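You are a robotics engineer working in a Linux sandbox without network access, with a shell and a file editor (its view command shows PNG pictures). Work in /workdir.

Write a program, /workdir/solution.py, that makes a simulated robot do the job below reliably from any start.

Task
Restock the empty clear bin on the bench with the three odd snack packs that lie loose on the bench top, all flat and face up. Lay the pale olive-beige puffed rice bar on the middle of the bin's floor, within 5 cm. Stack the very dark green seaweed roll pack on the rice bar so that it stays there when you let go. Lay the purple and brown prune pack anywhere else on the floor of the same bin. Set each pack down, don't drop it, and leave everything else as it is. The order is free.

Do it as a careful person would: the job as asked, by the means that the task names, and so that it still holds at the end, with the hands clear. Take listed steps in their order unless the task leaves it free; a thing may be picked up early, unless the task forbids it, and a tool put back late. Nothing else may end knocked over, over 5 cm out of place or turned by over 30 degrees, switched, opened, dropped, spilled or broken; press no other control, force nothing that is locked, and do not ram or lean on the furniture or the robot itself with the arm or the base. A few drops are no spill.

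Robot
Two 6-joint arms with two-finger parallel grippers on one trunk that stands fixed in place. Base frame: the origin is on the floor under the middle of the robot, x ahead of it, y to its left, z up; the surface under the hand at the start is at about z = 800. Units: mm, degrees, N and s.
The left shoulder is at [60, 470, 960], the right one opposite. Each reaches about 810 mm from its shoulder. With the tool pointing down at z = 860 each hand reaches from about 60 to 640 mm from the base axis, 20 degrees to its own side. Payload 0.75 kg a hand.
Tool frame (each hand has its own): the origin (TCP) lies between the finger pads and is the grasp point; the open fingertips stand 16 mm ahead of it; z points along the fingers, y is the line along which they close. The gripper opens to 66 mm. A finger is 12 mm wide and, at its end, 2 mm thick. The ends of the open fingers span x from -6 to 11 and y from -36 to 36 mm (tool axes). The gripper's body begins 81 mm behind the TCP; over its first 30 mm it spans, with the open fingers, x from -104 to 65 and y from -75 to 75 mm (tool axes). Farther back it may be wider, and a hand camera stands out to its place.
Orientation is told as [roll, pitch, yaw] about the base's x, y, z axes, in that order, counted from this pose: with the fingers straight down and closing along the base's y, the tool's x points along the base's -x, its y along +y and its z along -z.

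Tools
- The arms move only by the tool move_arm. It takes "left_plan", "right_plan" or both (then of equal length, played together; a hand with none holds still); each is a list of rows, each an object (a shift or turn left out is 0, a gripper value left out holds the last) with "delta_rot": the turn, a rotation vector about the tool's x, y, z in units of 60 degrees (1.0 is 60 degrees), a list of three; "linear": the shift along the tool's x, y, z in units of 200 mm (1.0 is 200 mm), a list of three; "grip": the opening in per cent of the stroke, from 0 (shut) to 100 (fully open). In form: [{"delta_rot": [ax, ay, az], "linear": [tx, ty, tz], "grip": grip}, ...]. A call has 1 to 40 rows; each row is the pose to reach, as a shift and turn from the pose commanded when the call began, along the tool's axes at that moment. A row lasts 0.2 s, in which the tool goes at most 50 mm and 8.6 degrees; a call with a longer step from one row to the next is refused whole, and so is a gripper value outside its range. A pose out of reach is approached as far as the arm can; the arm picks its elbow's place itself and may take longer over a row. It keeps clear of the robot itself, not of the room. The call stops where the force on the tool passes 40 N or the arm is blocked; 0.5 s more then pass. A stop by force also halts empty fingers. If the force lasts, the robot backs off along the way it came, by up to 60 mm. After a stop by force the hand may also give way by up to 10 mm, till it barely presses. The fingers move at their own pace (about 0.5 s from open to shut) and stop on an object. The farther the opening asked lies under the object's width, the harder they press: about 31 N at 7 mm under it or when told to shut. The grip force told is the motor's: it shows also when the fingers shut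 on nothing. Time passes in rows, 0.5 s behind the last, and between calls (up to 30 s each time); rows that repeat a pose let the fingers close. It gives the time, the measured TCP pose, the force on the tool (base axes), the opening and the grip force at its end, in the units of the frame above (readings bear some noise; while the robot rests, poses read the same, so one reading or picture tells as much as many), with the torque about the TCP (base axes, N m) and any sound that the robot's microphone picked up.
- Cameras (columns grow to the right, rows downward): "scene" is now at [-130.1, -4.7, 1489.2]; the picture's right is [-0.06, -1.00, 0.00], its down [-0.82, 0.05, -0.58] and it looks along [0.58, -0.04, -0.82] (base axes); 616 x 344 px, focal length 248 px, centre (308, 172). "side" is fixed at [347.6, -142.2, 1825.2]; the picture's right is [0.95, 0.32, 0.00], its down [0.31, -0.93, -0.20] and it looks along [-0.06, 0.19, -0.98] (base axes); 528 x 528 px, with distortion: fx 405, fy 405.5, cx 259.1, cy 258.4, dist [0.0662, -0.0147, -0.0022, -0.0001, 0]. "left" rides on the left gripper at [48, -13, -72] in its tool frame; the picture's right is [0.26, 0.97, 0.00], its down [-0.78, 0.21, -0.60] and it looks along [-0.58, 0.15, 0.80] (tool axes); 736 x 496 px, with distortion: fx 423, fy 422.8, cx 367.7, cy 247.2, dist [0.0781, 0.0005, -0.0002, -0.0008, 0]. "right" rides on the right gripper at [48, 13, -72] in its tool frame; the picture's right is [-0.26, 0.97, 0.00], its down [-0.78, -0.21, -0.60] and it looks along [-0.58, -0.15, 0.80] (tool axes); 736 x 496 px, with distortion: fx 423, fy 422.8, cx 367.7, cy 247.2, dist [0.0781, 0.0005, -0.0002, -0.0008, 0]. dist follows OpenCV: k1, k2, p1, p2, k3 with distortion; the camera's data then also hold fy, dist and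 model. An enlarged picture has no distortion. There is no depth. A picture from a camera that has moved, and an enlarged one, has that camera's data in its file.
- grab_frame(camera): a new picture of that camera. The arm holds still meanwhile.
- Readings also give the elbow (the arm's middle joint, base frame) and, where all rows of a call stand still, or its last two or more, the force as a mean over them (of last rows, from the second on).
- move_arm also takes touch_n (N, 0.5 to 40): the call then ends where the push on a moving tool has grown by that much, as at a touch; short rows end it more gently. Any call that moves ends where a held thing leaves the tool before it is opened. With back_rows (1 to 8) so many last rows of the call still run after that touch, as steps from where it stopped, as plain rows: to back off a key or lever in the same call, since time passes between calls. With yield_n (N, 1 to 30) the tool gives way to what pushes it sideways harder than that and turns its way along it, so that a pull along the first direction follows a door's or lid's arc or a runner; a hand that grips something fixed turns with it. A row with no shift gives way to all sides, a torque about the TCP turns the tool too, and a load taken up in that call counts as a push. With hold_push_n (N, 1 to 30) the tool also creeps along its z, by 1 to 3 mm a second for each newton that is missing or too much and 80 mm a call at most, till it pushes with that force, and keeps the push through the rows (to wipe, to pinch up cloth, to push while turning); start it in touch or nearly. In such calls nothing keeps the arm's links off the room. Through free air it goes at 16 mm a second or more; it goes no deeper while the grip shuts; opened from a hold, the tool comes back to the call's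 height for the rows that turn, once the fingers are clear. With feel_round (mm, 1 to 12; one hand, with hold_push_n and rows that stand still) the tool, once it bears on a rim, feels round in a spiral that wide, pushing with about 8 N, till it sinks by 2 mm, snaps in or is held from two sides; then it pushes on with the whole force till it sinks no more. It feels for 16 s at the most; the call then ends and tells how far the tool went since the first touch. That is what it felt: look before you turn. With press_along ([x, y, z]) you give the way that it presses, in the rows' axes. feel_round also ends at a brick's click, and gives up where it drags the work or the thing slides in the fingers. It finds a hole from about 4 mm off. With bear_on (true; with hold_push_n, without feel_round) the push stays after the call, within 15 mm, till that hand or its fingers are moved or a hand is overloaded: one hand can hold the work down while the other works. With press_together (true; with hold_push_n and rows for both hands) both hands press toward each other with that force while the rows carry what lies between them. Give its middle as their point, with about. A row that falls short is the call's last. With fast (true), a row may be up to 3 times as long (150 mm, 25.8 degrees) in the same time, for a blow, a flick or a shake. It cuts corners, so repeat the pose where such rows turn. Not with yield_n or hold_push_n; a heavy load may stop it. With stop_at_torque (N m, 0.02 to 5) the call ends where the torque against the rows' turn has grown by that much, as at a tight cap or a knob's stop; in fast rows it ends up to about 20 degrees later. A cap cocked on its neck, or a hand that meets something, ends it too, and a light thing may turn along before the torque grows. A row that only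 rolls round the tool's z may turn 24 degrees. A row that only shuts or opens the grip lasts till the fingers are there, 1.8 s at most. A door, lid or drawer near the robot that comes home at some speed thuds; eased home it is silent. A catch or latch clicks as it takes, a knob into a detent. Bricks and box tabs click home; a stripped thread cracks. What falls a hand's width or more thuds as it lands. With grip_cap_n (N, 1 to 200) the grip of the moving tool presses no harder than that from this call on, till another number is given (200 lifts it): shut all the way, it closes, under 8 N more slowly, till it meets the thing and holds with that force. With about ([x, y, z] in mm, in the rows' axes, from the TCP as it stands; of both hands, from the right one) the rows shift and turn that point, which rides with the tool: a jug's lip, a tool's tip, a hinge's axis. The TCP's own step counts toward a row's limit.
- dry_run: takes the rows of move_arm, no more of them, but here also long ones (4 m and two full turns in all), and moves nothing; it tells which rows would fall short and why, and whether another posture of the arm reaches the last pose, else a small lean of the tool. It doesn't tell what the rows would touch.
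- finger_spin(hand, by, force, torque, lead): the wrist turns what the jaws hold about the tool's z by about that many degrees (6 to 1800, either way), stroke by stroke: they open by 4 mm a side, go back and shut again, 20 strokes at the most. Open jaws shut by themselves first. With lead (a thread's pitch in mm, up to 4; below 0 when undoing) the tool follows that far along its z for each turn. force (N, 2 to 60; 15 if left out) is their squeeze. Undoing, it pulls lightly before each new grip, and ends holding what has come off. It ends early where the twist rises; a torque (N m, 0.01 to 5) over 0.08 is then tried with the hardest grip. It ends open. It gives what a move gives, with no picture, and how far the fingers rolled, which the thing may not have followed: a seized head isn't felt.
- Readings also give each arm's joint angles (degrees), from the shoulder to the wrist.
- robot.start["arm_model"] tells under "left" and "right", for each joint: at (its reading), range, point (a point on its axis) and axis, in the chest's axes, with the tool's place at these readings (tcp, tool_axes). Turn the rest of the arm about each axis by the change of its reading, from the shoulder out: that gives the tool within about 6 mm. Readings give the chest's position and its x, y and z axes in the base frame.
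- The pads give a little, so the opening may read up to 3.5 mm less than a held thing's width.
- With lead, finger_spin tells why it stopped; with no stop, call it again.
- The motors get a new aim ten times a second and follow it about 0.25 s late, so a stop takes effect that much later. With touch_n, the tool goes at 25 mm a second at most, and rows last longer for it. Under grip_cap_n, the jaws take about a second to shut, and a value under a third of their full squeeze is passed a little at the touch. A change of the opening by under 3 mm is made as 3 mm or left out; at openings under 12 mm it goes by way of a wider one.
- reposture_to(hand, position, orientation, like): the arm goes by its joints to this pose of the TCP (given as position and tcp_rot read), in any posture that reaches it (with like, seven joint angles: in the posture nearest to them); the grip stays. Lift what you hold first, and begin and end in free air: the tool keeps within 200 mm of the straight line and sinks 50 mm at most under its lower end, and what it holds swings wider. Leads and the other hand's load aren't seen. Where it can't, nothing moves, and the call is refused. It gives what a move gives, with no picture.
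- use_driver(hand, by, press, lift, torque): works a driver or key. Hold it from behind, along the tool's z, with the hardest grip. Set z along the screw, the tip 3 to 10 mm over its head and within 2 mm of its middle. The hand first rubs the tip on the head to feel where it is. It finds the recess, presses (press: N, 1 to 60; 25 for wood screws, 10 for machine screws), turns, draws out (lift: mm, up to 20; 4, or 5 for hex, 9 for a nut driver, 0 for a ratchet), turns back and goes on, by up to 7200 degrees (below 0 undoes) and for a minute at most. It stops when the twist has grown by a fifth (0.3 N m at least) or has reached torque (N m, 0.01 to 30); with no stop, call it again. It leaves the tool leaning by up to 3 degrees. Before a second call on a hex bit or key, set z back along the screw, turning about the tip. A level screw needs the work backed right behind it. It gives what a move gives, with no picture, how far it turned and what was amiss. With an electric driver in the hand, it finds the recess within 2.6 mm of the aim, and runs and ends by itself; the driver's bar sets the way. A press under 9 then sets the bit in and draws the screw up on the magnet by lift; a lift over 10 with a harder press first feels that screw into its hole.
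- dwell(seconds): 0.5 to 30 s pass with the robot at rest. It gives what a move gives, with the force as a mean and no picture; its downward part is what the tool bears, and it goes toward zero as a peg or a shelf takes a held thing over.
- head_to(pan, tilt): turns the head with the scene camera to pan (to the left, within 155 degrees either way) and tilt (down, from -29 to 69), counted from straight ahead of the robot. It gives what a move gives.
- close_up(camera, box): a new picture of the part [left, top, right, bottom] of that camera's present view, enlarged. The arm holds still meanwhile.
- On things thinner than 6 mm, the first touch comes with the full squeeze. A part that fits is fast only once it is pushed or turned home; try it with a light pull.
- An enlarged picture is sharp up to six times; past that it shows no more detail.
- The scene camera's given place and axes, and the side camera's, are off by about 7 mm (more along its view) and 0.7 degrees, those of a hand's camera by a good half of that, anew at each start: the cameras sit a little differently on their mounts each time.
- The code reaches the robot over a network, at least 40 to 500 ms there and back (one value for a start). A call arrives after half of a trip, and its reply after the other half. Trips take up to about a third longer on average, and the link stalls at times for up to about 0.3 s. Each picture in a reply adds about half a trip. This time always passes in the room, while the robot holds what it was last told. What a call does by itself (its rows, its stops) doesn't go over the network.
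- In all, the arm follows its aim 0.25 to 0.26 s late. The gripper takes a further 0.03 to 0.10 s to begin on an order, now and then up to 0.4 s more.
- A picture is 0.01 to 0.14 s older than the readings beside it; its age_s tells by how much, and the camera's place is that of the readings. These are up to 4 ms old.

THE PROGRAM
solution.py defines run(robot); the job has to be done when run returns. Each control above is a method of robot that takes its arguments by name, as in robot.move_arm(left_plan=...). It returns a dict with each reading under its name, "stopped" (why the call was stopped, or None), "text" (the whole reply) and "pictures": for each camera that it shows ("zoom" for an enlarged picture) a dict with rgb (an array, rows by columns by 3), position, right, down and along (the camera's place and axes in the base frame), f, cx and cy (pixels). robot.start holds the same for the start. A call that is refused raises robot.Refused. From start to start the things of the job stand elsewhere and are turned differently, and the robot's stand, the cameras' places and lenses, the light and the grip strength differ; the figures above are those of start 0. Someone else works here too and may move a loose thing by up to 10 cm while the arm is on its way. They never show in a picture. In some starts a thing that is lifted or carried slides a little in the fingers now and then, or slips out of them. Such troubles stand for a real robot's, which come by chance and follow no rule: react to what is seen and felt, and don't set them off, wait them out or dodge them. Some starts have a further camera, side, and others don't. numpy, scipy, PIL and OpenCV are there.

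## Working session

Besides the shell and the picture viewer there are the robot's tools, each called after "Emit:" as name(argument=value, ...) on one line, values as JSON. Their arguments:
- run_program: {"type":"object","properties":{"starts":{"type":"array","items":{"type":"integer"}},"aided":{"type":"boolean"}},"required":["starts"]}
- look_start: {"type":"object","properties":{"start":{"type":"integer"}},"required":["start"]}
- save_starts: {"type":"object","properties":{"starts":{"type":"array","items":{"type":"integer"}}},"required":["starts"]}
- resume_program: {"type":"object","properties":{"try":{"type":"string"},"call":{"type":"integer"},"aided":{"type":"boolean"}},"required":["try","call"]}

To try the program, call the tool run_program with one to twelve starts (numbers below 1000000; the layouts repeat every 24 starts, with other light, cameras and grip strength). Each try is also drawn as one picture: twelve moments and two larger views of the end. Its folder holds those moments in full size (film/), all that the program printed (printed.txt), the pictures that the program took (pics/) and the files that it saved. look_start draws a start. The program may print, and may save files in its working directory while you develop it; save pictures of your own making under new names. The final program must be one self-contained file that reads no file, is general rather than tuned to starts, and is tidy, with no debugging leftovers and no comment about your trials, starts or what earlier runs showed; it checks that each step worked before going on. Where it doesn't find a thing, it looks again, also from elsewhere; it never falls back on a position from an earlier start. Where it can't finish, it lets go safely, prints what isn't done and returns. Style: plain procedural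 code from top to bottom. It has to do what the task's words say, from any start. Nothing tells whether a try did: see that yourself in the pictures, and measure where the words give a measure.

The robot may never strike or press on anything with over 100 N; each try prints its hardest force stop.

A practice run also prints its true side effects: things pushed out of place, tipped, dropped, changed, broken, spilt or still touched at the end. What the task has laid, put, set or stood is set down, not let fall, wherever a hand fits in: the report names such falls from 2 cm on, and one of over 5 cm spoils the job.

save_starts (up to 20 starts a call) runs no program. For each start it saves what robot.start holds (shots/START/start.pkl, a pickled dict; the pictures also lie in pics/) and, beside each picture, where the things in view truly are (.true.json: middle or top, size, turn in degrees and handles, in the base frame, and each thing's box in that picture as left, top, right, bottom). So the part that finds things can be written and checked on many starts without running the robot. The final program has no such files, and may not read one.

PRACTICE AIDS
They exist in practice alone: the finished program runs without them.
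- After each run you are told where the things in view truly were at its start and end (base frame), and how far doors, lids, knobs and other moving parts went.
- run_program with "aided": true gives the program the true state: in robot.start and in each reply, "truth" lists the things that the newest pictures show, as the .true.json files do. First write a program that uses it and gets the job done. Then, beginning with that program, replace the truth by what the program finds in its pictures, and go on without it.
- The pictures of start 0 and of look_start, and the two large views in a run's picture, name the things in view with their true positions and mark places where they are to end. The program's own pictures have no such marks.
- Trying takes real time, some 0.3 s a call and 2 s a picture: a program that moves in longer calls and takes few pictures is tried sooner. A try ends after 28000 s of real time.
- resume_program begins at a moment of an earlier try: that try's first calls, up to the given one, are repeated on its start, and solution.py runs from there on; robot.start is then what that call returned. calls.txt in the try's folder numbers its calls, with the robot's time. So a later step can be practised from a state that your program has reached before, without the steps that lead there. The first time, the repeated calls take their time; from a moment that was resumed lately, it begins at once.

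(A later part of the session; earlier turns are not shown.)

```bash
cd /workdir; sed -n 421,760p src.py
```

```text
# Planning

def pull_in(hand, places, axes, extra=0):
    """The nearest places at the same height that the tool reaches."""
    wrist = places - WRIST * axes[:, 2] - SHOULDER[hand]
    out = np.linalg.norm(wrist[..., :2], axis=-1, keepdims=True)
    limit = np.sqrt(np.maximum((REACH + extra) ** 2 - wrist[..., 2:] ** 2, 200.0 ** 2))
    return places + wrist * [1, 1, 0] * (np.clip(out, 160, limit) / out - 1)


def within_reach(hand, places, axes):
    """Whether the arm gets there with its wrist joints well inside their ranges and clear of the trunk."""
    wrist = places - WRIST * axes[:, 2] - SHOULDER[hand]
    out, span = np.linalg.norm(wrist[:, :2], axis=1), np.linalg.norm(wrist, axis=1)
    slope = np.arctan2(wrist[:, 2], out) - np.arccos(np.minimum((span ** 2 + 300 ** 2 - 306 ** 2) / (600 * span), 1))
    forearm = np.c_[wrist[:, :2] * (np.cos(slope) / out)[:, None], np.sin(slope)]
    hinge = np.cross(forearm, axes[:, 2])
    bend = np.degrees(np.arccos(np.clip(forearm @ axes[:, 2], -1, 1)))
    twist = np.degrees(np.arccos(hinge @ axes[:, 1] / (np.linalg.norm(hinge, axis=1) + 1e-9)))
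    yaw = np.degrees(np.arctan2(-axes[0, 1], axes[1, 1]))
    return ((span <= REACH) & (out > 180) & (wrist[:, 0] > 80) & (bend > 25) & (bend < 118) & (twist < 155)
            & (np.abs(wrap(yaw - bearing(hand, places))) < 150))


def grasp_offset(name, lean):
    """From a lying pack's middle to the TCP, for a tool yaw of zero."""
    angle = np.radians(lean)
    back = 16 + (TIP_GAP + 5 * abs(np.sin(angle)) - PACK_SIZE[name][2] / 2) / np.cos(angle)
    return np.array([2 - back * np.sin(angle), 0, back * np.cos(angle)])


def grasp_pose(hand, name, pack, lean, turned, ahead=0):
    """The hand's pose at a pack, turned from its long axis and shifted along the tool's own heading."""
    yaw = pack[3] + turned
    return unwound(hand, np.r_[pack[:3] + turn('z', yaw) @ (grasp_offset(name, lean) + [ahead, 0, 0]), 0, lean, yaw])


def room(job, hand, places, axes, way, others, load=()):
    """The room that the hand and its load have at these TCP places, and on the way there from the direction 'way'."""
    result = np.full(len(places), -99.0)
    ok = within_reach(hand, places, axes)
    if ok.any():
        shape = np.float32([*(job['hull'][hand] @ axes.T), *load])
        inside = in_bin(job, places[ok])
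        gaps = []
        for back in (90, 45, 0):
            points = np.float32(pull_in(hand, places[ok] + back * way, axes))[:, None] + shape[shape[:, 2] < 160 - back]
            gaps.append(gap_to_box(points, job['bin'], BIN_HALF, wall_top, np.where(inside, -1, 1)[:, None]) - 2)
            if not inside.all():
                gaps.append(job['clutter'][clutter_cells(job, points)].min(-1) * 0.7 + 6)
        result[ok] = np.min(gaps + [gap_to_pack(points, pack) + 6 for pack in others], axis=0)
    return result


def risk(gap):
    return np.exp(-np.maximum(gap, -40) / 8)


def other_packs(job, name):
    """The packs that are in the way of this one; what lies under it is not."""
    own = job['packs'].get(name)
    return [pack for other, pack in job['packs'].items() if other != name and (own is None or pack[2] > own[2] - 8)]


def pose_risk(job, hand, name, pose):
    axes = tool_axes(pose)
    return risk(room(job, hand, pose[None, :3], axes, -axes[:, 2], other_packs(job, name))[0] + 5)


def pick_options(job, name, pack):
    """The ways to take a pack, as (risk, hand, lean, turn). A way that has missed counts as riskier."""
    options = [(pose_risk(job, hand, name, grasp_pose(hand, name, pack, lean, turned)) + 0.0008 * abs(lean - 5)
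                + 0.03 * job['misses'].count((name, hand, lean, turned)), hand, lean, turned)
               for hand, lean, turned in itertools.product(SHOULDER, LEANS, (0, 180))]
    return sorted(option for option in options if option[0] < 100)


def lay_options(job, name, picks, spots, others):
    """For each tool yaw (TURNS from the bin's) and spot: the least risk of taking the pack and laying it there, and how."""
    least = np.full((len(TURNS), len(spots)), 1e3)
    how = np.zeros(least.shape + (2,), int)
    for hand, lean in itertools.product({pick[1] for pick in picks}, LEANS):
        cost, k = min((pick[0] + 0.0002 * (pick[2] - lean) ** 2 + 0.001 * max(abs(pick[2] - lean) - 20, 0) ** 2, k)
                      for k, pick in enumerate(picks) if pick[1] == hand)
        for j, yaw in enumerate(job['bin'][2] + TURNS):
            offset = turn('z', yaw) @ grasp_offset(name, lean)
            axes, load = tool_axes([0, 0, 0, 0, lean, yaw]), pack_rim(np.r_[-offset, yaw])
            total = cost + risk(room(job, hand, spots + offset, axes, UP, others, load))
            how[j, total < least[j]] = k, lean
            least[j] = np.minimum(least[j], total)
    return least, how


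def floor_spots(job, name, half):
    grid = [(x, y, 0) for x in range(-half[0], half[0] + 1, 12) for y in range(-half[1], half[1] + 1, 12)]
    return from_bin(job, grid) + UP * (FLOOR_Z - BENCH_Z + PACK_SIZE[name][2] / 2)


def crossing_cost(yaws, yaw):
    return 0.04 * np.sin(np.radians(yaws - yaw)) ** 2


def later_risk(job, spots):
    """For each yaw and spot of the rice bar, the risk that is left for stacking on it and for the prune pack."""
    total, yaws = np.zeros((len(TURNS), len(spots))), job['bin'][2] + TURNS
    picks = {name: [(min(pick[0], 0.2), *pick[1:]) for pick in pick_options(job, name, job['packs'][name])]
             for name in ('seaweed', 'prune') if name in job['packs']}
    if picks.get('seaweed'):
        least = lay_options(job, 'seaweed', picks['seaweed'], spots + STACK_RISE * UP, [])[0]
        total += [(least + crossing_cost(yaws, yaw)[:, None]).min(0) for yaw in yaws]
    if picks.get('prune'):
        free = floor_spots(job, 'prune', (120, 72))
        least = lay_options(job, 'prune', picks['prune'], free, [])[0]
        j, k = np.nonzero(least < least.min() + 1)
        shape = [*pack_rim(np.zeros(4)), (0, 38, 0), (0, -38, 0)]
        points = np.float32([shape @ turn('z', yaw).T for yaw in yaws])[j] + np.float32(free[k])[:, None]
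        total += [[(least[j, k] + risk(gap_to_pack(points, np.r_[spot, yaw]) + 6)).min() for spot in spots] for yaw in yaws]
    return total


def plan_lay(job, name, goal, picks):
    """The safest way to get a pack to its goal ('middle', 'stack' or 'aside'): its pick, spot, lean and yaw, or None."""
    if not picks or (goal == 'stack' and 'rice' not in job['packs']):
        return None
    others, yaws = [pack for other, pack in job['packs'].items() if other != name], job['bin'][2] + TURNS
    if goal == 'middle':
        spots = floor_spots(job, name, (24, 24))
        spots = spots[np.linalg.norm(bin_local(job, spots), axis=1) < 28]
        extra = later_risk(job, spots) + 0.0001 * (bin_local(job, spots) ** 2).sum(1)
    elif goal == 'stack':
        rice = job['packs']['rice']
        spots, others = rice[None, :3] + STACK_RISE * UP, [pack for pack in others if pack is not rice]
        extra = crossing_cost(yaws, rice[3])[:, None]
    else:
        spots, extra = floor_spots(job, name, (120, 72)), 0
    least, how = lay_options(job, name, picks, spots, others)
    j, k = np.unravel_index((least + extra).argmin(), least.shape)
    yaw = yaws[j]
    if goal == 'stack' and abs(wrap(2 * (rice[3] - yaw))) < 16:
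        yaw += wrap(2 * (rice[3] - yaw)) / 2
    note(job, 'plan', name, goal, 'risk', least[j, k].round(2), (least + extra).min().round(2), np.round(picks[how[j, k, 0]][0], 2), picks[how[j, k, 0]][1:], bin_local(job, spots[k]).round(), how[j, k, 1], TURNS[j])
    return {'pick': picks[how[j, k, 0]], 'spot': spots[k], 'lean': how[j, k, 1], 'yaw': yaw} if least[j, k] < 2 else None


def plan_push(job, name):
    """The safest way to slide a pack to where the hand fits round it: (risk, hand, lean, turn, start, end), or None."""
    pack, options = job['packs'][name], []
    for heading, distance in itertools.product((0, 90, 180, 270), (40, 65)):
        after = pack + np.r_[turn('z', pack[3] + heading)[:, 0] * distance, 0, 0]
        inside = in_bin(job, pack)
        gaps = [gap_to_box(pack_rim(after), job['bin'], BIN_HALF, np.inf, -1 if inside else 1)]
        gaps += [gap_between(after, other) for other in other_packs(job, name)]
        picks = pick_options(job, name, after)
        if not picks or min(gaps) < 8 or not (inside or job['bench'][clutter_cells(job, after[:3])[:2]] > 35):
            continue
        behind = PACK_HALF[heading % 180 // 90] + 16
        for hand, lean, sign in itertools.product(SHOULDER, LEANS, (1, -1)):
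            turned, start, end = heading + 90 - 90 * sign, -sign * behind, sign * (distance - behind + 10)
            cost = sum(pose_risk(job, hand, name, grasp_pose(hand, name, pack, lean, turned, ahead)) for ahead in (start, end))
            cost += picks[0][0] + 0.001 * abs(lean) + 0.0003 * distance + (0.05 if heading % 180 == 0 else 0)
            options.append((cost, hand, lean, turned, start, end))
    return min(options, default=None)


# Moving

def read_pose(job, hand):
    back, roll, yaw = Rotation.from_euler('xyz', job['read'][hand + '_tcp_rot'], degrees=True).as_euler('yxz', degrees=True)
    return unwound(hand, np.array([*job['read'][hand + '_position'], roll, -back, yaw]))


def move(job, hand, goals, step=40, opening=None):
    """Moves through these poses, kept within reach, by 'step' mm a row at most. False if stopped on the way."""
    poses, last = [job['aim'][hand]], job['aim'][hand]
    for goal in np.array(goals, float):
        count = max(np.linalg.norm(goal[:3] - last[:3]) / step, np.abs(goal[3:] - last[3:]).sum() / 7, 1)
        for pose in np.linspace(last, goal, int(np.ceil(count)) + 1)[1:]:
            pose = np.r_[pull_in(hand, pose[:3], tool_axes(pose), 8), pose[3:]]
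            poses += list(np.linspace(poses[-1], pose, int(np.linalg.norm(pose[:3] - poses[-1][:3]) / 48) + 2)[1:])
        last = goal
    for first in range(0, len(poses) - 1, 40):
        part = poses[first:first + 41]
        axes = tool_axes(part[0])
        rows = [{'linear': list((pose[:3] - part[0][:3]) @ axes / 200),
                 'delta_rot': list(Rotation.from_matrix(axes.T @ tool_axes(pose)).as_rotvec(degrees=True) / 60),
                 **({} if opening is None else {'grip': 100 * opening / OPEN})} for pose in part[1:]]
        job['read'] = job['robot'].move_arm(**{hand + '_plan': rows})
        job['aim'][hand] = part[-1]
        if job['read']['stopped'] or 'out of reach' in job['read']['text']:
            job['aim'][hand] = read_pose(job, hand)
            note(job, 'STOP', hand, job['read']['stopped'] or job['read']['text'][:300], job['aim'][hand].round(), job['read'][hand + '_ft_force'])
            return False
    return True


def settle(job, hand, goal, within=1.0, tries=5, step=12):
    """Leads the soft arm until its readings agree with the goal. False if it was stopped."""
    for _ in range(tries):
        error = goal - read_pose(job, hand)
        error[5] = wrap(error[5])
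        note(job, 'settle', within, error.round(1), job['read'][hand + '_ft_force'], file='trace.txt')
        if np.linalg.norm(error[:2]) < within and abs(error[2]) < 1.5 * within and np.abs(error[3:]).max() < 2 * within:
            break
        if not move(job, hand, [job['aim'][hand] + error], step):
            return False
    return True


def rest(job):
    job['read'] = job['robot'].dwell(seconds=0.5)


def set_opening(job, hand, opening):
    for _ in range(3):
        if abs(job['read'][hand + '_grip_width'] - opening) > 2.5:
            move(job, hand, [job['aim'][hand]], opening=opening)
            rest(job)


def rise(job, hand):
    """Straight up to the height for travelling, slowly at first."""
    for _ in range(3):
        aim = job['aim'][hand]
        if aim[2] >= TRAVEL_Z - 1 or (move(job, hand, [raised(aim, min(aim[2] + 35, TRAVEL_Z))], 12)
                                      and move(job, hand, [raised(aim, TRAVEL_Z)], 30)):
            return True
    return False


def travel(job, hand, pose):
    """Over all things to the place above a pose."""
    return rise(job, hand) and move(job, hand, [raised(pose, max(pose[2], TRAVEL_Z))])


def park(job, hand):
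    for _ in range(2):
        if np.abs(job['aim'][hand] - PARK[hand]).max() > 1 and rise(job, hand):
            aim = job['aim'][hand]
            move(job, hand, [raised(aim, max(aim[2], TRAVEL_Z + 40)), PARK[hand]])


# Looking

def zoom(job, place, focal):
    """An enlarged picture of the scene camera round a place, with this focal length."""
    cam = job['scene']
    size = np.array(cam['rgb'].shape[1::-1])
    half = size / 2 * min(cam['f'] / focal, 1)
    middle = np.clip(project(cam, place) + 0.5, half, size - half)
    return job['robot'].close_up(camera='scene', box=[*(middle - half), *(middle + half)])['pictures']['zoom']


def aim_head(job, pan):
    job['read'] = job['robot'].head_to(pan=pan, tilt=54)
    job['scene'] = job['robot'].grab_frame(camera='scene')['pictures']['scene']


def hand_view(job, hand):
    """A picture of the hand's camera with its place in the tool frame, and the pixels that the fingers leave free.

    The camera's true seat is found from the open fingers, the only thing that is dark in all its pictures."""
    rest(job)
    rgb = job['robot'].grab_frame(camera=hand)['pictures'][hand]['rgb']
    opening = job['read'][hand + '_grip_width']
    if opening > OPEN - 1:
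        given, straight = job['given'][hand], (np.eye(3), np.zeros(3))
        given['rgb'] = np.maximum(given['rgb'], rgb)
        light = tones(given)[..., 0]
        (rot, pos), fit, _ = fit_outline(given, light < np.percentile(light, 20) + 0.7, np.ones_like(light),
                                         *finger_outline(), straight, straight, [5, 5, 5, 0.3, 0.3, 0.3], 50)
        if fit >= job['eye'][hand].get('fit', 0) - 0.02:
            job['eye'][hand] = dict(moved_camera(given, rot.T, -pos @ rot), fit=fit)
    cam = dict(job['eye'][hand], rgb=rgb, light=tones({'rgb': rgb}, 1.5)[..., 0])
    usable = np.ones(rgb.shape[:2], np.uint8)
    for side in (1, -1):
        c = finger_corners(opening, side)
        usable &= 1 - silhouette(cam, [*c, c[1] + (c[0] - c[1]) * 1.7, c[3] + (c[4] - c[3]) * 2.1], 3)
    return cam, usable


def look_close(job, hand, name, pack, radius, yaws=(-10, -5, 0, 5, 10), least=0.22):
    """Where the hand's camera sees a pack that should be near the given place, by this arm's own readings, or None."""
    cam, usable = hand_view(job, hand)
    here = read_pose(job, hand)
    cam = moved_camera(cam, tool_axes(here), here[:3])
    score, rough = search_pack(cam, usable, name, pack[:3], (radius, radius), pack[3] + np.array(yaws))
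    tilt = 4 + pack[4] / 2
    pose, fit, shown = fit_pack(cam, usable, name, (turn('z', rough[3]), rough[:3]), [15, 15, 8, tilt, tilt, 10])
    note(job, 'close', name, f'{score:.2f} {fit:.2f} {shown:.2f} eye {job["eye"][hand].get("fit", 0):.2f}', (as_pack(*pose) - pack).round(1), pic=(cam, name, pose))
    return as_pack(*pose) if score > least and fit > 0.45 and shown > 0.4 else None


def moves_along(job, hand, name, cam):
    """Whether what the picture shows between the fingers stays the same when the hand goes up a little."""
    aim, (rot, pos, _) = job['aim'][hand], job['grip']
    move(job, hand, [raised(aim, aim[2] + 40)], 20)
    before, after = [face_pattern(view, name, rot, pos)[4:-4] for view in (cam, hand_view(job, hand)[0])]
    move(job, hand, [aim], 20)
    note(job, 'along', cv2.matchTemplate(after, before[1:-1, 1:-1], cv2.TM_CCOEFF_NORMED).max().round(2))
    return cv2.matchTemplate(after, before[1:-1, 1:-1], cv2.TM_CCOEFF_NORMED).max() > 0.6


def look_held(job, hand, name):
    """Where the gripped pack's middle is now, in the tool frame, or None if it is no longer between the fingers.

    It presses too lightly to be felt, so it is followed by the pattern that it showed when it was gripped."""
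    cam, _ = hand_view(job, hand)
    rot, pos, pattern = job['grip']
    found = []
    for down, pitch in itertools.product(range(-2, 19, 2), range(-20, 21, 5)):
        turned, moved = turn('y', pitch) @ rot, pos + [0, 0, down]
        match = cv2.matchTemplate(face_pattern(cam, name, turned, moved, 20), pattern, cv2.TM_CCOEFF_NORMED)
        _, same, _, (column, row) = cv2.minMaxLoc(match)
        found.append((same - 0.008 * abs(down - 2) - 0.003 * abs(pitch), *(moved + turned @ [column - 20, row - 5, 0])))
    same, *place = max(found)
    note(job, 'held', name, f'{same:.2f}', (place - pos).round(), job['read'][hand + '_finger_force'], pic=(cam, name, (rot, np.array(place))), truth=name, hand=hand, held=(rot, np.array(place)))
    return np.array(place) if same > 0.42 else pos if moves_along(job, hand, name, cam) else None


def see_bin(job, near=None):
    """The bin as the scene camera shows it, near a known place or anywhere on the bench, or None."""
    if near is None:
        cam = zoom(job, (410, 20, 850), 520)
        score, found = search_bin(cam, (415, 20), (126, 238), np.arange(-90, 90, 3))
    else:
        cam = zoom(job, np.r_[near[:2], 850], 560)
        score, found = search_bin(cam, near[:2], (105, 105), near[2] + np.arange(-15, 16, 3))
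    note(job, 'bin', round(score, 2), found.round(1), pic=(cam, 'bin', (turn('z', found[2]), np.r_[found[:2], BENCH_Z])), truth='bin')
    return found if score > 0.75 else None


def find_bin(job):
    """Finds the bin, or follows it with all that lies in it. False if it isn't seen."""
    found = see_bin(job, job['bin']) if 'bin' in job else None
    if found is None:
        found = see_bin(job)
    if found is None:
        return False
    for pack in job['packs'].values():
```

```bash
cd /workdir; sed -n 761,1200p src.py; cat dev.py; cat build.py
```

```text
        if in_bin(job, pack) and np.linalg.norm(found[:2] - job['bin'][:2]) > 8:
            pack[:2] = found[:2] + turn('z', found[2])[:2, :2] @ bin_local(job, pack)
            pack[3] += found[2] - job['bin'][2]
    job['bin'] = found
    return True


def scene_usable(job, cam, hiding):
    usable = 1 - silhouette(cam, from_bin(job, [(-162, y, z) for y in (-40, 40) for z in (33, 92)]))
    for name, pack in hiding.items():
        usable &= 1 - pack_silhouette(cam, name, pack, 1)
    return usable


def measure_pack(job, name, rough, hiding):
    """A pack as an enlarged picture of the scene camera shows it near a rough place, or None."""
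    cam = zoom(job, rough[:3], 1300)
    usable = scene_usable(job, cam, hiding)
    level = (FLOOR_Z if in_bin(job, rough) else BENCH_Z) + PACK_SIZE[name][2] / 2
    score, rough = search_pack(cam, usable, name, along_ray(cam, rough[:3], level), (18, 18), range(0, 360, 6))
    pose, fit, shown = fit_pack(cam, usable, name, (turn('z', rough[3]), rough[:3]), [15, 15, 12, 6, 6, 10])
    pack = as_pack(pose[0], along_ray(cam, pose[1], level))
    note(job, 'scene', name, f'{score:.2f} {fit:.2f} {shown:.2f} dz {pose[1][2] - level:.0f}', pack.round(1), pic=(cam, name, pose), truth=name)
    return pack if score > 0.3 and fit > 0.6 and shown > 0.45 else None


def find_pack(job, wide, name, hiding):
    usable = scene_usable(job, wide, hiding)
    for _ in range(3):
        score, rough = search_pack(wide, usable, name, np.array([420, 0, BENCH_Z + 13]), (222, 522), range(0, 360, 8))
        if score < 0.22:
            break
        pack = measure_pack(job, name, rough, hiding)
        if pack is not None:
            return pack
        usable &= 1 - pack_silhouette(wide, name, rough)
    return None


def look_around(job, name):
    """Seeks a pack with the hands' cameras from above the bench. The pack, or None."""
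    for hand, side in (('left', 1), ('right', -1)):
        pack = None
        for x, y in ((290, 360), (330, 130), (190, 150)):
            if pack is None and travel(job, hand, unwound(hand, np.array([x, side * y, 1060, 0, -10, 0]))):
                guess = np.array([x + 80, side * y, BENCH_Z + 13, 0, 0])
                pack = look_close(job, hand, name, guess, 170, np.arange(0, 360, 8), 0.35)
        park(job, hand)
        if pack is not None:
            return pack - job['drift'][hand]
    return None


def survey(job, doubt):
    """Looks over the bench with the hands out of the way; the more doubt, the more views. False if the bin isn't seen."""
    for hand in PARK:
        park(job, hand)
    aim_head(job, (0, 18, -18)[doubt % 3])
    if not find_bin(job):
        return False
    wide, found = zoom(job, (410, 0, BENCH_Z), 430), {}
    for name in ('seaweed', 'prune', 'rice'):
        pack = find_pack(job, wide, name, found)
        if pack is not None:
            found[name] = pack
    for name, known in job['packs'].items():
        if name not in found and any(gap_between(pack, known) < -10 for pack in found.values()):
            found[name] = known
    for name, under in (('seaweed', 'rice'), ('prune', 'rice'), ('seaweed', 'prune')):
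        if name in found and under in found and gap_between(found[name], found[under]) < -10:
            top = along_ray(wide, found[name][:3], found[under][2] + 19)
            borne = gap_to_box(top[None], found[under][[0, 1, 3]], PACK_HALF, np.inf) < -5
            found[name][:3] = top if borne else (top + found[name][:3]) / 2
    for name in PACK_SIZE:
        pack = look_around(job, name) if name not in found and doubt > 1 else None
        if pack is not None:
            found[name] = pack
    job['packs'] = found
    job['clutter'] = clutter_map(job, wide)
    note(job, 'packs', {k: v.round() for k, v in found.items()}, clutter=wide)
    return True


# Handling

def as_read(job, hand, pack):
    """A pack or spot of the scene camera, as this arm's readings would have it."""
    return pack + job['drift'][hand]


def close_in(job, hand, name, lean, turned, distances):
    """Comes down on a pack along the fingers, steering by the hand's camera. The pack by the arm's readings, or None."""
    seen = job['packs'][name]
    pack = as_read(job, hand, seen)
    for distance in distances:
        goal = backed(grasp_pose(hand, name, pack, lean, turned), distance)
        if distance == distances[0]:
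            arrived = travel(job, hand, goal) and move(job, hand, [goal], 25)
        else:
            arrived = settle(job, hand, goal, 3 if distance > 45 else 1.2)
        pack = look_close(job, hand, name, pack, 36 if distance == distances[0] else 15) if arrived else None
        if pack is None:
            return None
    drift = np.r_[pack[:3] - seen[:3], wrap(pack[3] - seen[3]), 0]
    note(job, 'drift', hand, drift.round(1))
    if np.linalg.norm(drift[:2] - job['drift'][hand][:2]) > 40:
        return None
    job['drift'][hand] = drift
    return pack


def push(job, name, hand, lean, turned, start, end):
    """Slides a pack sideways with both fingertips."""
    pack = close_in(job, hand, name, lean, turned, (95, 55))
    if pack is not None:
        first, last = [grasp_pose(hand, name, pack, lean, turned, ahead) for ahead in (start, end)]
        set_opening(job, hand, 40)
        if settle(job, hand, backed(first, 35), 2) and settle(job, hand, first, 2, 2, 5):
            move(job, hand, [job['aim'][hand] + last - first], 8)
            move(job, hand, [job['aim'][hand] + (first - last) * 12 / abs(end - start)])
        rise(job, hand)
        set_opening(job, hand, OPEN)


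def pick(job, name, hand, lean, turned):
    """Takes a pack across its width and lifts it. Where it sits in the tool frame, or None."""
    pack = close_in(job, hand, name, lean, turned, (95, 50, 23))
    if pack is None:
        return None
    goal = grasp_pose(hand, name, pack, lean, turned)
    if not (settle(job, hand, backed(goal, 23), 1.2) and settle(job, hand, goal, 1.5, 2, 4)):
        return None
    here = read_pose(job, hand)
    note(job, 'at grasp', (here - goal).round(1), job['read'][hand + '_ft_force'])
    job['set down'].discard(name)
    set_opening(job, hand, HOLD[name])
    note(job, 'shut', job['read'][hand + '_grip_width'], job['read'][hand + '_finger_force'], (read_pose(job, hand) - here).round(1))
    rot, pos = tool_axes(here).T @ turn('z', pack[3]), tool_axes(here).T @ (pack[:3] - here[:3])
    job['grip'] = rot, pos, face_pattern(hand_view(job, hand)[0], name, rot, pos)
    rise(job, hand)
    return look_held(job, hand, name)


def lay_pose(job, hand, name, plan, held):
    """The hand's pose that sets the held pack on its spot, with the fingertips still clear of what is under it."""
    *spot, yaw, _ = as_read(job, hand, np.r_[plan['spot'], plan['yaw'], 0])
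    pose = np.r_[spot - tool_axes([0, 0, 0, 0, plan['lean'], yaw]) @ held - 2 * UP, 0, plan['lean'], yaw]
    return unwound(hand, raised(pose, max(pose[2], spot[2] + grasp_offset(name, plan['lean'])[2] + 1)))


def still_there(job, goal):
    """Whether the bin, and the rice bar to be stacked on, are seen where they were."""
    found = see_bin(job, job['bin'])
    if found is None or np.linalg.norm(found[:2] - job['bin'][:2]) > 14:
        return False
    if goal != 'stack':
        return True
    rice = measure_pack(job, 'rice', job['packs']['rice'], {})
    return rice is not None and np.linalg.norm(rice[:2] - job['packs']['rice'][:2]) < 14


def lower(job, hand, name, plan, held):
    """Brings the held pack down to its spot. True once it is down or lost, False if the hand was stopped high above."""
    pose = lay_pose(job, hand, name, plan, held)
    if not (travel(job, hand, pose) and move(job, hand, [raised(pose, pose[2] + 40)], 20)):
        return False
    held = look_held(job, hand, name)
    if held is None:
        rise(job, hand)
        return True
    pose = lay_pose(job, hand, name, plan, held)
    if settle(job, hand, raised(pose, pose[2] + 14), 1.5):
        settle(job, hand, pose, 1.5, 2, 3)
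    note(job, 'down', (read_pose(job, hand) - pose).round(1), job['read'][hand + '_ft_force'], truth=name)
    if read_pose(job, hand)[2] > pose[2] + 14:
        return False
    job['set down'].add(name)
    return True


def lay(job, name, goal, plan, held):
    """Carries the held pack to its goal, till it is down or lost. If the way stays barred, it goes back where it lay."""
    origin, (_, hand, lean, turned) = job['packs'][name], plan['pick']
    for looked_again in range(3):
        travel(job, hand, lay_pose(job, hand, name, plan, held))
        held = look_held(job, hand, name)
        if held is None or ((looked_again or still_there(job, goal)) and lower(job, hand, name, plan, held)):
            return
        survey(job, 0)
        plan = plan_lay(job, name, goal, [plan['pick']])
        if plan is None:
            break
    for _ in range(3):
        if lower(job, hand, name, {'spot': origin[:3], 'lean': lean, 'yaw': origin[3] + turned}, held):
            return


def transfer(job, name, goal):
    """One try at bringing a pack to its goal; where the hand doesn't fit round it, it is only slid clear.

    False if there is no safe way to do either."""
    plan = plan_lay(job, name, goal, pick_options(job, name, job['packs'][name]))
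    if plan is None or plan['pick'][0] > 0.15:
        slide = plan_push(job, name)
        note(job, 'push', slide)
        if slide and slide[0] < (1.5 if plan is None else plan['pick'][0] + 0.1):
            push(job, name, *slide[1:])
            return True
    if plan is None:
        return False
    hand = plan['pick'][1]
    # An arm's error changes with its posture, so it first sees the rice bar from where it is going to stack on it.
    if goal == 'stack':
        close_in(job, hand, 'rice', plan['lean'], plan['yaw'] - job['packs']['rice'][3], (100, 60, 42))
    drift = job['drift'][hand]
    held = pick(job, name, *plan['pick'][1:])
    if goal == 'stack':
        job['drift'][hand] = drift
    if held is None:
        job['misses'].append((name, *plan['pick'][1:]))
    else:
        lay(job, name, goal, plan, held)
    set_opening(job, hand, OPEN)
    rise(job, hand)
    return True


def amiss(job):
    """What is still to be done, in order, as (pack, goal)."""
    packs, todo = job['packs'], []
    lies = {name: name in packs and name in job['set down'] and in_bin(job, packs[name]) and packs[name][4] < 20
            for name in PACK_SIZE}
    stacked = (lies['seaweed'] and lies['rice'] and
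               np.linalg.norm(((packs['seaweed'] - packs['rice'])[:3] @ turn('z', packs['rice'][3]))[:2] / (25, 15)) < 1)
    if not (lies['rice'] and np.linalg.norm(bin_local(job, packs['rice'])) < (47 if stacked else 40)):
        todo.append(('rice', 'middle'))
    if not (lies['prune'] and packs['prune'][2] < FLOOR_Z + 15):
        todo.append(('prune', 'aside'))
    if not stacked:
        todo.append(('seaweed', 'stack'))
    return todo


def next_steps(job, todo):
    """The steps that can be taken now, the best first. What lies on the rice bar or in its place goes aside first."""
    packs = job['packs']
    steps = [step for step in todo if step[0] in packs]
    if ('rice', 'middle') not in todo:
        return steps
    steps = [step for step in steps if step[1] != 'stack']
    spots = [np.r_[job['bin'][:2], 0, job['bin'][2]], *([packs['rice']] if 'rice' in packs else [])]
    return [(name, 'aside') for name in ('seaweed', 'prune')
            if name in packs and min(gap_between(packs[name], spot) for spot in spots) < 0] + steps


def run(robot):
    job = {'robot': robot, 'read': robot.start, 'packs': {}, 'misses': [], 'set down': set(),
           'aim': {}, 'given': {}, 'eye': {}, 'hull': {}, 'drift': {}}
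    for hand in SHOULDER:
        pose = job['aim'][hand] = read_pose(job, hand)
        job['given'][hand] = moved_camera(robot.start['pictures'][hand], tool_axes(pose).T, -pose[:3] @ tool_axes(pose))
        job['eye'][hand], job['hull'][hand], job['drift'][hand] = dict(job['given'][hand]), hand_hull(hand), np.zeros(5)

    todo, doubt = amiss(job), 0
    for rounds_left in range(MAX_ROUNDS, -1, -1):
        seen = survey(job, doubt)
        todo = amiss(job) if seen else todo
        note(job, 'TODO', todo)
        if not todo or not rounds_left or doubt > 3:
            break
        look_again = not seen or (len(job['packs']) < 3 and doubt < 2)
        acted = not look_again and any(transfer(job, *step) for step in next_steps(job, todo))
        doubt = 0 if acted else doubt + 1

    for name, goal in todo:
        print(f'Not done: the {name} pack is not seen lying {GOAL_WORDS[goal]}.')
    if not todo:
        print('Done: the three packs lie in the bin as asked.')


np.set_printoptions(suppress=True, linewidth=200, precision=2)
_n = [0]
def true_of(reply):
    th = {}
    for t in reply.get('truth', []):
        if t['name'] == 'egg yolk cake bin' and 'top' in t: th['bin'] = (t['top'][0], t['top'][1], t.get('yaw', 0) + 90)
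        for k in ('rice', 'seaweed', 'prune'):
            if k in t['name']: th[k] = tuple(int(v) for v in (*t['centre'], *([t['yaw']] if 'yaw' in t else [])))
    return th
def note(job, *words, pic=None, truth=None, clutter=None, hand=None, held=None, file='notes.txt'):
    tail = ''
    if truth and 'truth' in job['read']: tail = 'T' + str(true_of(job['read']).get(truth))
    if held is not None and 'truth' in job['read'] and truth in true_of(job['read']):
        here = read_pose(job, hand); tail += ' inhand ' + str((tool_axes(here).T @ (np.array(true_of(job['read'])[truth][:3]) - here[:3])).round()) + ' est ' + str(held[1].round())
    if pic:
        cam, name, pose = pic
        im = (255 * (cam['rgb'][..., ::-1] / 255.) ** 0.7).astype(np.uint8)
        pts = bin_wires()[0] if name == 'bin' else pack_outline(name, 5 if words[0] == 'held' else 0)[0][:, 0]
        for u in project(cam, pts @ pose[0].T + pose[1]): cv2.circle(im, np.int32(np.clip(u, -1e4, 1e4).round()), 1 if name == 'bin' else 2, (0, 0, 255), -1)
        _n[0] += 1; tail += f' #{_n[0]}'
        cv2.putText(im, f'{_n[0]} {words[0]}', (5, im.shape[0] - 8), 0, 0.9, (0, 255, 255), 2)
        cv2.imwrite(f'n{_n[0]:03d}.jpg', im)
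    if clutter:
        _n[0] += 1; tail += f' #{_n[0]}'
        im = clutter['rgb'][..., ::-1].copy(); H = (job['clutter'] < 0).sum(2)
        for i, j in zip(*np.nonzero(H)):
            if i % 2 == 0 and j % 2 == 0: cv2.circle(im, np.int32(project(clutter, CLUTTER_CORNER + CLUTTER_CELL * [i, j, 0]).round()), 1, (255 - 36 * int(H[i, j]), 0, 36 * int(H[i, j])), -1)
        cv2.imwrite(f'n{_n[0]:03d}.jpg', im)
    line = ' '.join(map(str, (round(job['read']['t']), *words, tail))).replace('array', '').replace('np.float64', '').replace('np.int64', '')
    open(file, 'a').write(' '.join(line.split()) + '\n')
import sys,re
out=''
for f in sys.argv[1:]:
    s=open(f).read(); s=re.sub(r'^from (vis|plan|act) import \*\n','',s,flags=re.M); out+=s+'\n'
open('solution.py','w').write(out)
```

```bash
cd /workdir; ls runs | tail -30; cut -c1-170 runs/016_start13/notes.txt | grep -v -E " scene | bin | packs "
```

```text
014_start0
014_start1
014_start10
014_start11
014_start2
014_start3
014_start4
014_start5
014_start6
014_start7
014_start8
014_start9
015_start13
015_start14
015_start15
015_start16
015_start17
015_start18
015_start19
015_start20
015_start21
015_start22
015_start23
015_start3
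016_start13
016_start18
016_start19
016_start20
016_start23
016_start3
6 TODO [('rice', 'middle'), ('prune', 'aside'), ('seaweed', 'stack')]
6 plan rice middle risk 0.59 0.95 0.54 ('left', 20, 180) [-24. -12.] 20 255
6 push ((0.6186440560773446), 'left', 30, 270, 45, -5)
21 close rice 0.53 0.78 0.74 eye 1.00 [-2.1 0.2 -0.7 -2.6 3.4] #6
27 close rice 0.48 0.76 0.87 eye 1.00 [ 1.4 -4.4 -1.4 -4.3 -5.4] #7
27 drift left [-0.7 -4.2 -2.2 -7. 0. ]
32 STOP left stopped in row 6 (left hand): the force on the tool passed its limit at 40 N (the readings are from after the stop); the commanded pose is now the measured o
42 TODO [('rice', 'middle'), ('prune', 'aside'), ('seaweed', 'stack')]
42 plan rice middle risk 0.59 0.94 0.54 ('left', 20, 180) [-24. -12.] 20 255
42 push ((0.9524706888311044), 'left', 30, 270, 45, -5)
55 close rice 0.56 1.00 0.63 eye 1.00 [ 0.4 -1. 2.1 2.8 -2.4] #13
61 close rice 0.51 0.98 0.74 eye 1.00 [ 0.1 -0.5 -0.3 -0.1 0.4] #14
64 close rice 0.42 0.98 0.76 eye 1.00 [-1.1 -0.5 -1. 0. 0.1] #15
64 drift left [-1.4 -6.2 -1.4 -4.2 0. ]
71 at grasp [ 1. 1. -0.4 -0.1 0.2 0.2] [20.2, -6.8, 7.5]
73 shut 40.8 0.6 [-0.1 -0.2 0. 0.1 -0. 0.1]
78 held rice 0.70 [0. 0. 2.] 0.9 T(508, 244, 964) inhand [ 2. -1. 4.] est [1. 1. 6.] #16
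87 held rice 0.51 [-2. -0. 5.] 0.1 T(441, 93, 972) inhand [ 0. -1. 7.] est [-1. 1. 8.] #17
92 held rice 0.49 [-2. -0. 5.] 0.2 T(449, 77, 864) inhand [1. 0. 6.] est [-1. 1. 8.] #19
96 down [ 0.2 -0.1 -0.4 -0.4 0.3 -0.4] [14.1, -18.9, 9.5] T(442, 73, 817)
105 TODO [('prune', 'aside'), ('seaweed', 'stack')]
105 plan prune aside risk 0.17 0.17 0.0 ('right', 10, 180) [ 60. -24.] 20 270
113 close prune 0.44 0.86 0.51 eye 1.00 [ -6.4 -14.5 1.9 1.7 1.1] #25
117 close prune 0.46 0.98 0.71 eye 1.00 [ 4.5 2.4 -4.1 -1.7 0.6] #26
120 close prune 0.45 0.96 0.72 eye 1.00 [ 2.3 0.5 -0.1 -0.1 0. ] #27
120 drift right [ 0.5 -11.6 -2.3 -0.1 0. ]
123 at grasp [0.7 0.5 2.1 0. 0.2 0. ] [-4.5, -5.2, 4.8]
130 shut 35.2 0.9 [ 1.1 0.4 -0.4 -0.3 0.2 0. ]
135 held prune 0.75 [-1. -0. 2.] 0.5 T(348, -187, 954) inhand [-1. 5. 8.] est [ 2. 0. 11.] #28
139 held prune 0.62 [0. 0. 2.] 0.4 T(352, 93, 968) inhand [-5. 5. 9.] est [ 3. 0. 11.] #29
144 held prune 0.60 [0. 0. 2.] 0.4 T(356, 100, 860) inhand [-6. 6. 8.] est [ 3. 0. 11.] #31
151 down [ 0.8 0.8 5.1 -0.4 0.5 -0.3] [-2.8, -4.7, -0.1] T(350, 102, 821)
161 TODO [('seaweed', 'stack')]
161 plan seaweed stack risk 0.19 0.2 0.05 ('right', 30, 0) [-24. -6.] 30 240
169 close rice 0.39 0.95 0.57 eye 1.00 [ -1.3 -10.9 -1. 1. -2.4] #37
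176 close rice 0.40 0.84 0.82 eye 1.00 [ 4.3 3.8 -4.7 -1.7 0.2] #38
179 STOP right stopped in row 2 (right hand): the force on the tool passed its limit at 40 N (the readings are from after the stop); the commanded pose is now the measure
189 close seaweed 0.53 1.00 0.62 eye 1.00 [-7.2 2.7 0.8 0.9 1.1] #39
192 close seaweed 0.42 0.98 0.78 eye 1.00 [ 3.8 -5.9 -1.9 -0.6 1.2] #40
194 close seaweed 0.38 0.96 0.78 eye 1.00 [ 1.6 -3.1 0.3 -0.3 0.5] #41
194 drift right [ -1.4 -17.8 -3.1 -0.1 0. ]
198 at grasp [-0.1 2.2 3.6 0.3 -0.1 0.6] [7.9, 14.3, 15.1]
200 STOP right stopped in row 1 (right hand): the held thing left the tool; the commanded pose is now the measured one [ 476. -219. 817. -1. 30. -72.] [-5.6, -3.6, 1.6]
201 shut 36.4 1.0 [-3.6 -1.1 -0.9 -1.1 0.1 0.4]
206 held seaweed 0.66 [2. 0. 1.] 1.0 T(475, -212, 953) inhand [9. 3. 3.] est [ 3. -1. 12.] #42
212 held seaweed 0.58 [ 4. 1. -2.] 0.8 T(428, 70, 975) inhand [-1. 8. 5.] est [6. 0. 9.] #43
217 held seaweed 0.58 [ 4. 1. -2.] 0.1 T(433, 77, 891) inhand [-2. 10. 5.] est [6. 0. 9.] #46
220 down [-0. -0.2 -1. 0.3 -0.3 0.5] [0.1, 1.1, 5.1] T(431, 77, 842)
230 TODO [('seaweed', 'stack')]
230 plan seaweed stack risk 0.04 0.04 0.02 ('left', 10, 0) [-24. -6.] 10 270
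241 close rice 0.24 0.45 0.49 eye 1.00 [ 36. -12.6 -0.1 -17. -3.9] #54
247 close rice 0.35 0.33 0.66 eye 1.00 [-2.3 -2.2 0.4 3.7 -0.4] #55
253 close seaweed 0.44 0.87 0.68 eye 1.00 [ 6.1 0.9 6.4 0.1 -10.7] #56
256 close seaweed 0.42 0.88 0.72 eye 1.00 [ 1.7 -1.2 4.8 1.9 1.9] #57
260 close seaweed 0.40 0.96 0.75 eye 1.00 [ 2.8 -0.4 3.4 3.8 4.6] #58
260 drift left [ 9.2 -6.9 13.2 1.7 0. ]
265 at grasp [ 0.9 0.8 -1.9 0.2 0.1 0.2] [6.0, -6.5, 4.1]
268 shut 38.0 0.3 [-0.2 0.3 -0.5 0.1 0.1 0. ]
272 held seaweed 0.26 [5. 5. 1.] 0.0 T(440, 88, 837) inhand [ 12. 2. 143.] est [8. 5. 6.] #59
277 along 0.28
283 TODO [('seaweed', 'stack')]
283 plan seaweed stack risk 0.05 0.06 0.04 ('left', 10, 0) [-24. -6.] 10 270
294 close rice 0.18 0.08 0.56 eye 1.00 [31.5 5.8 -0.2 7.9 -4.1] #67
300 close seaweed 0.47 0.87 0.68 eye 1.00 [ 4.6 2.3 2.8 -0.3 -6.3] #68
303 close seaweed 0.45 0.86 0.72 eye 1.00 [-1.9 -3.7 5.4 0.6 2. ] #69
308 close seaweed 0.39 0.94 0.74 eye 1.00 [ 0.1 -1.7 3. 2.4 5.6] #70
308 drift left [ 1.4 -9.2 9.8 -1.5 0. ]
313 at grasp [-0.3 -0.7 -0.2 -0.1 0. 0.2] [2.0, -2.9, 5.2]
315 shut 38.0 0.1 [ 0.4 1.5 -2.6 0.2 0. -0.1]
320 held seaweed 0.32 [4. 0. 5.] 0.0 T(442, 88, 942) inhand [ 2. 0. 21.] est [ 6. 0. 12.] #71
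324 along 0.84
326 held seaweed 0.21 [-7. -5. 5.] 0.0 T(378, 21, 816) inhand [101. 56. 142.] est [-6. -5. 12.] #72
330 along 0.47
337 TODO [('seaweed', 'stack')]
337 plan seaweed stack risk 0.8 0.83 0.75 ('left', 40, 180) [-20. -6.] 40 180
337 push ((7.368485723966254), 'left', 20, 270, 45, -5)
346 close rice 0.40 0.91 0.68 eye 1.00 [ 2.4 -1.2 3.8 -0.6 1.6] #78
350 close rice 0.36 0.82 0.84 eye 1.00 [-1. -0.8 -1.1 -0.6 0.6] #79
355 close rice 0.37 0.79 0.82 eye 1.00 [-0.2 0.7 -0.2 -1.5 0.2] #80
355 drift left [-0.2 -7.4 1.1 -6.9 0. ]
365 close seaweed 0.31 0.88 0.50 eye 1.00 [18.4 9.7 -7.4 1.8 0.1] #81
373 close seaweed 0.33 0.89 0.82 eye 1.00 [-15. -6.1 -10.2 1.2 -2.7] #82
379 close seaweed 0.20 0.63 1.00 eye 1.00 [ 2.8 1.3 -0.5 0.1 6.5] #83
390 TODO [('seaweed', 'stack')]
390 plan seaweed stack risk 0.81 0.84 0.76 ('left', 40, 180) [-20. -6.] 40 180
390 push ((8.260986306023895), 'left', 20, 270, 45, -5)
399 close rice 0.41 0.91 0.66 eye 1.00 [0.8 0.9 1.1 1.3 1.6] #89
403 close rice 0.36 0.82 0.88 eye 1.00 [-0.6 -1.2 -1.1 -1.5 0.6] #90
408 close rice 0.37 0.75 0.81 eye 1.00 [-0. 0.4 -0.1 -0.5 -0.1] #91
408 drift left [-0.1 -7.3 1.1 -7.5 0. ]
419 close seaweed 0.32 0.88 0.50 eye 1.00 [19.8 9.6 -6.9 1.6 -0.1] #92
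427 close seaweed 0.28 0.75 0.84 eye 1.00 [-3.7 -0. -5.6 2.1 -2.5] #93
433 close seaweed 0.22 0.64 0.87 eye 1.00 [9.6 3.4 0.7 2.3 3.8] #94
433 drift left [ 25.6 5.7 -10.8 -1.5 0. ]
441 at grasp [ 2.9 -0.9 9.8 0.5 -0.5 0.1] [-23.2, 19.9, 3.2]
443 shut 38.0 0.1 [ 0.2 -0.7 0.4 0.2 0. -0.3]
448 held seaweed 0.35 [-10. -4. 9.] 0.1 T(385, 25, 815) inhand [ 89. 21. 114.] est [-4. -6. 24.] #95
452 along 0.14
461 TODO [('seaweed', 'stack')]
461 plan seaweed stack risk 3.6 3.6 3.57 ('left', 20, 180) [-23. -9.] 10 270
461 push ((1.4532604120033206), 'left', 30, 270, 45, -5)
471 close seaweed 0.45 0.85 0.50 eye 1.00 [-2.3 21.8 0.4 -1.1 -7. ] #101
474 close seaweed 0.35 0.57 0.88 eye 1.00 [ 3.3 -5.9 -9.1 -3.6 1.1] #102
474 drift left [ 1. 8.6 -7.6 -12.2 0. ]
496 TODO [('seaweed', 'stack')]
496 plan seaweed stack risk 0.11 0.12 0.08 ('left', 30, 180) [-30. -24.] 30 225
505 close rice 0.49 1.00 0.60 eye 1.00 [ 3.1 -13.6 5.2 7.6 2.3] #108
509 close rice 0.41 0.88 0.74 eye 1.00 [-5.4 -4.3 7.4 -1.5 -4.6] #109
511 close rice 0.37 0.88 0.75 eye 1.00 [-0.6 -0.8 -0.2 -0.3 0.5] #110
511 drift left [ -1.9 -10.1 4.9 -6.4 0. ]
523 close seaweed 0.32 1.00 0.47 eye 1.00 [23. 10.1 -8.7 5.9 2.8] #111
527 close seaweed 0.32 0.84 0.84 eye 1.00 [ -8.2 0.2 -10.8 -0.7 -0.9] #112
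533 close seaweed 0.29 0.81 0.85 eye 1.00 [-6.8 -3.4 -5.9 -1.6 -2. ] #113
533 drift left [ 6.2 -3.1 -20.6 -2.7 0. ]
538 at grasp [ 0.8 -1.4 2.5 0.3 0.2 0.5] [18.0, -11.5, 13.1]
540 shut 36.8 3.7 [-1.2 -0.8 -0.3 0.3 0. -0.3]
546 held seaweed 0.71 [ 3. 0. -0.] 1.2 T(372, 67, 962) inhand [ 4. -1. 2.] est [ 6. -2. 9.] #114
554 held seaweed 0.47 [3. 0. 3.] 0.6 T(457, 107, 969) inhand [4. 2. 8.] est [ 5. -2. 12.] #115
559 plan seaweed stack risk 0.11 0.12 0.08 ('left', 30, 180) [-33. -24.] 30 225
566 held seaweed 0.42 [5. 0. 2.] 0.3 T(457, 106, 968) inhand [5. 2. 9.] est [ 7. -2. 11.] #121
570 held seaweed 0.40 [5. 0. 2.] 0.5 T(458, 106, 894) inhand [5. 3. 9.] est [ 7. -2. 11.] #122
574 along 0.96
580 down [-0.4 0.3 -0.5 -0.2 -0.1 -0. ] [-0.1, -1.8, 4.1] T(449, 103, 843)
589 TODO []
```

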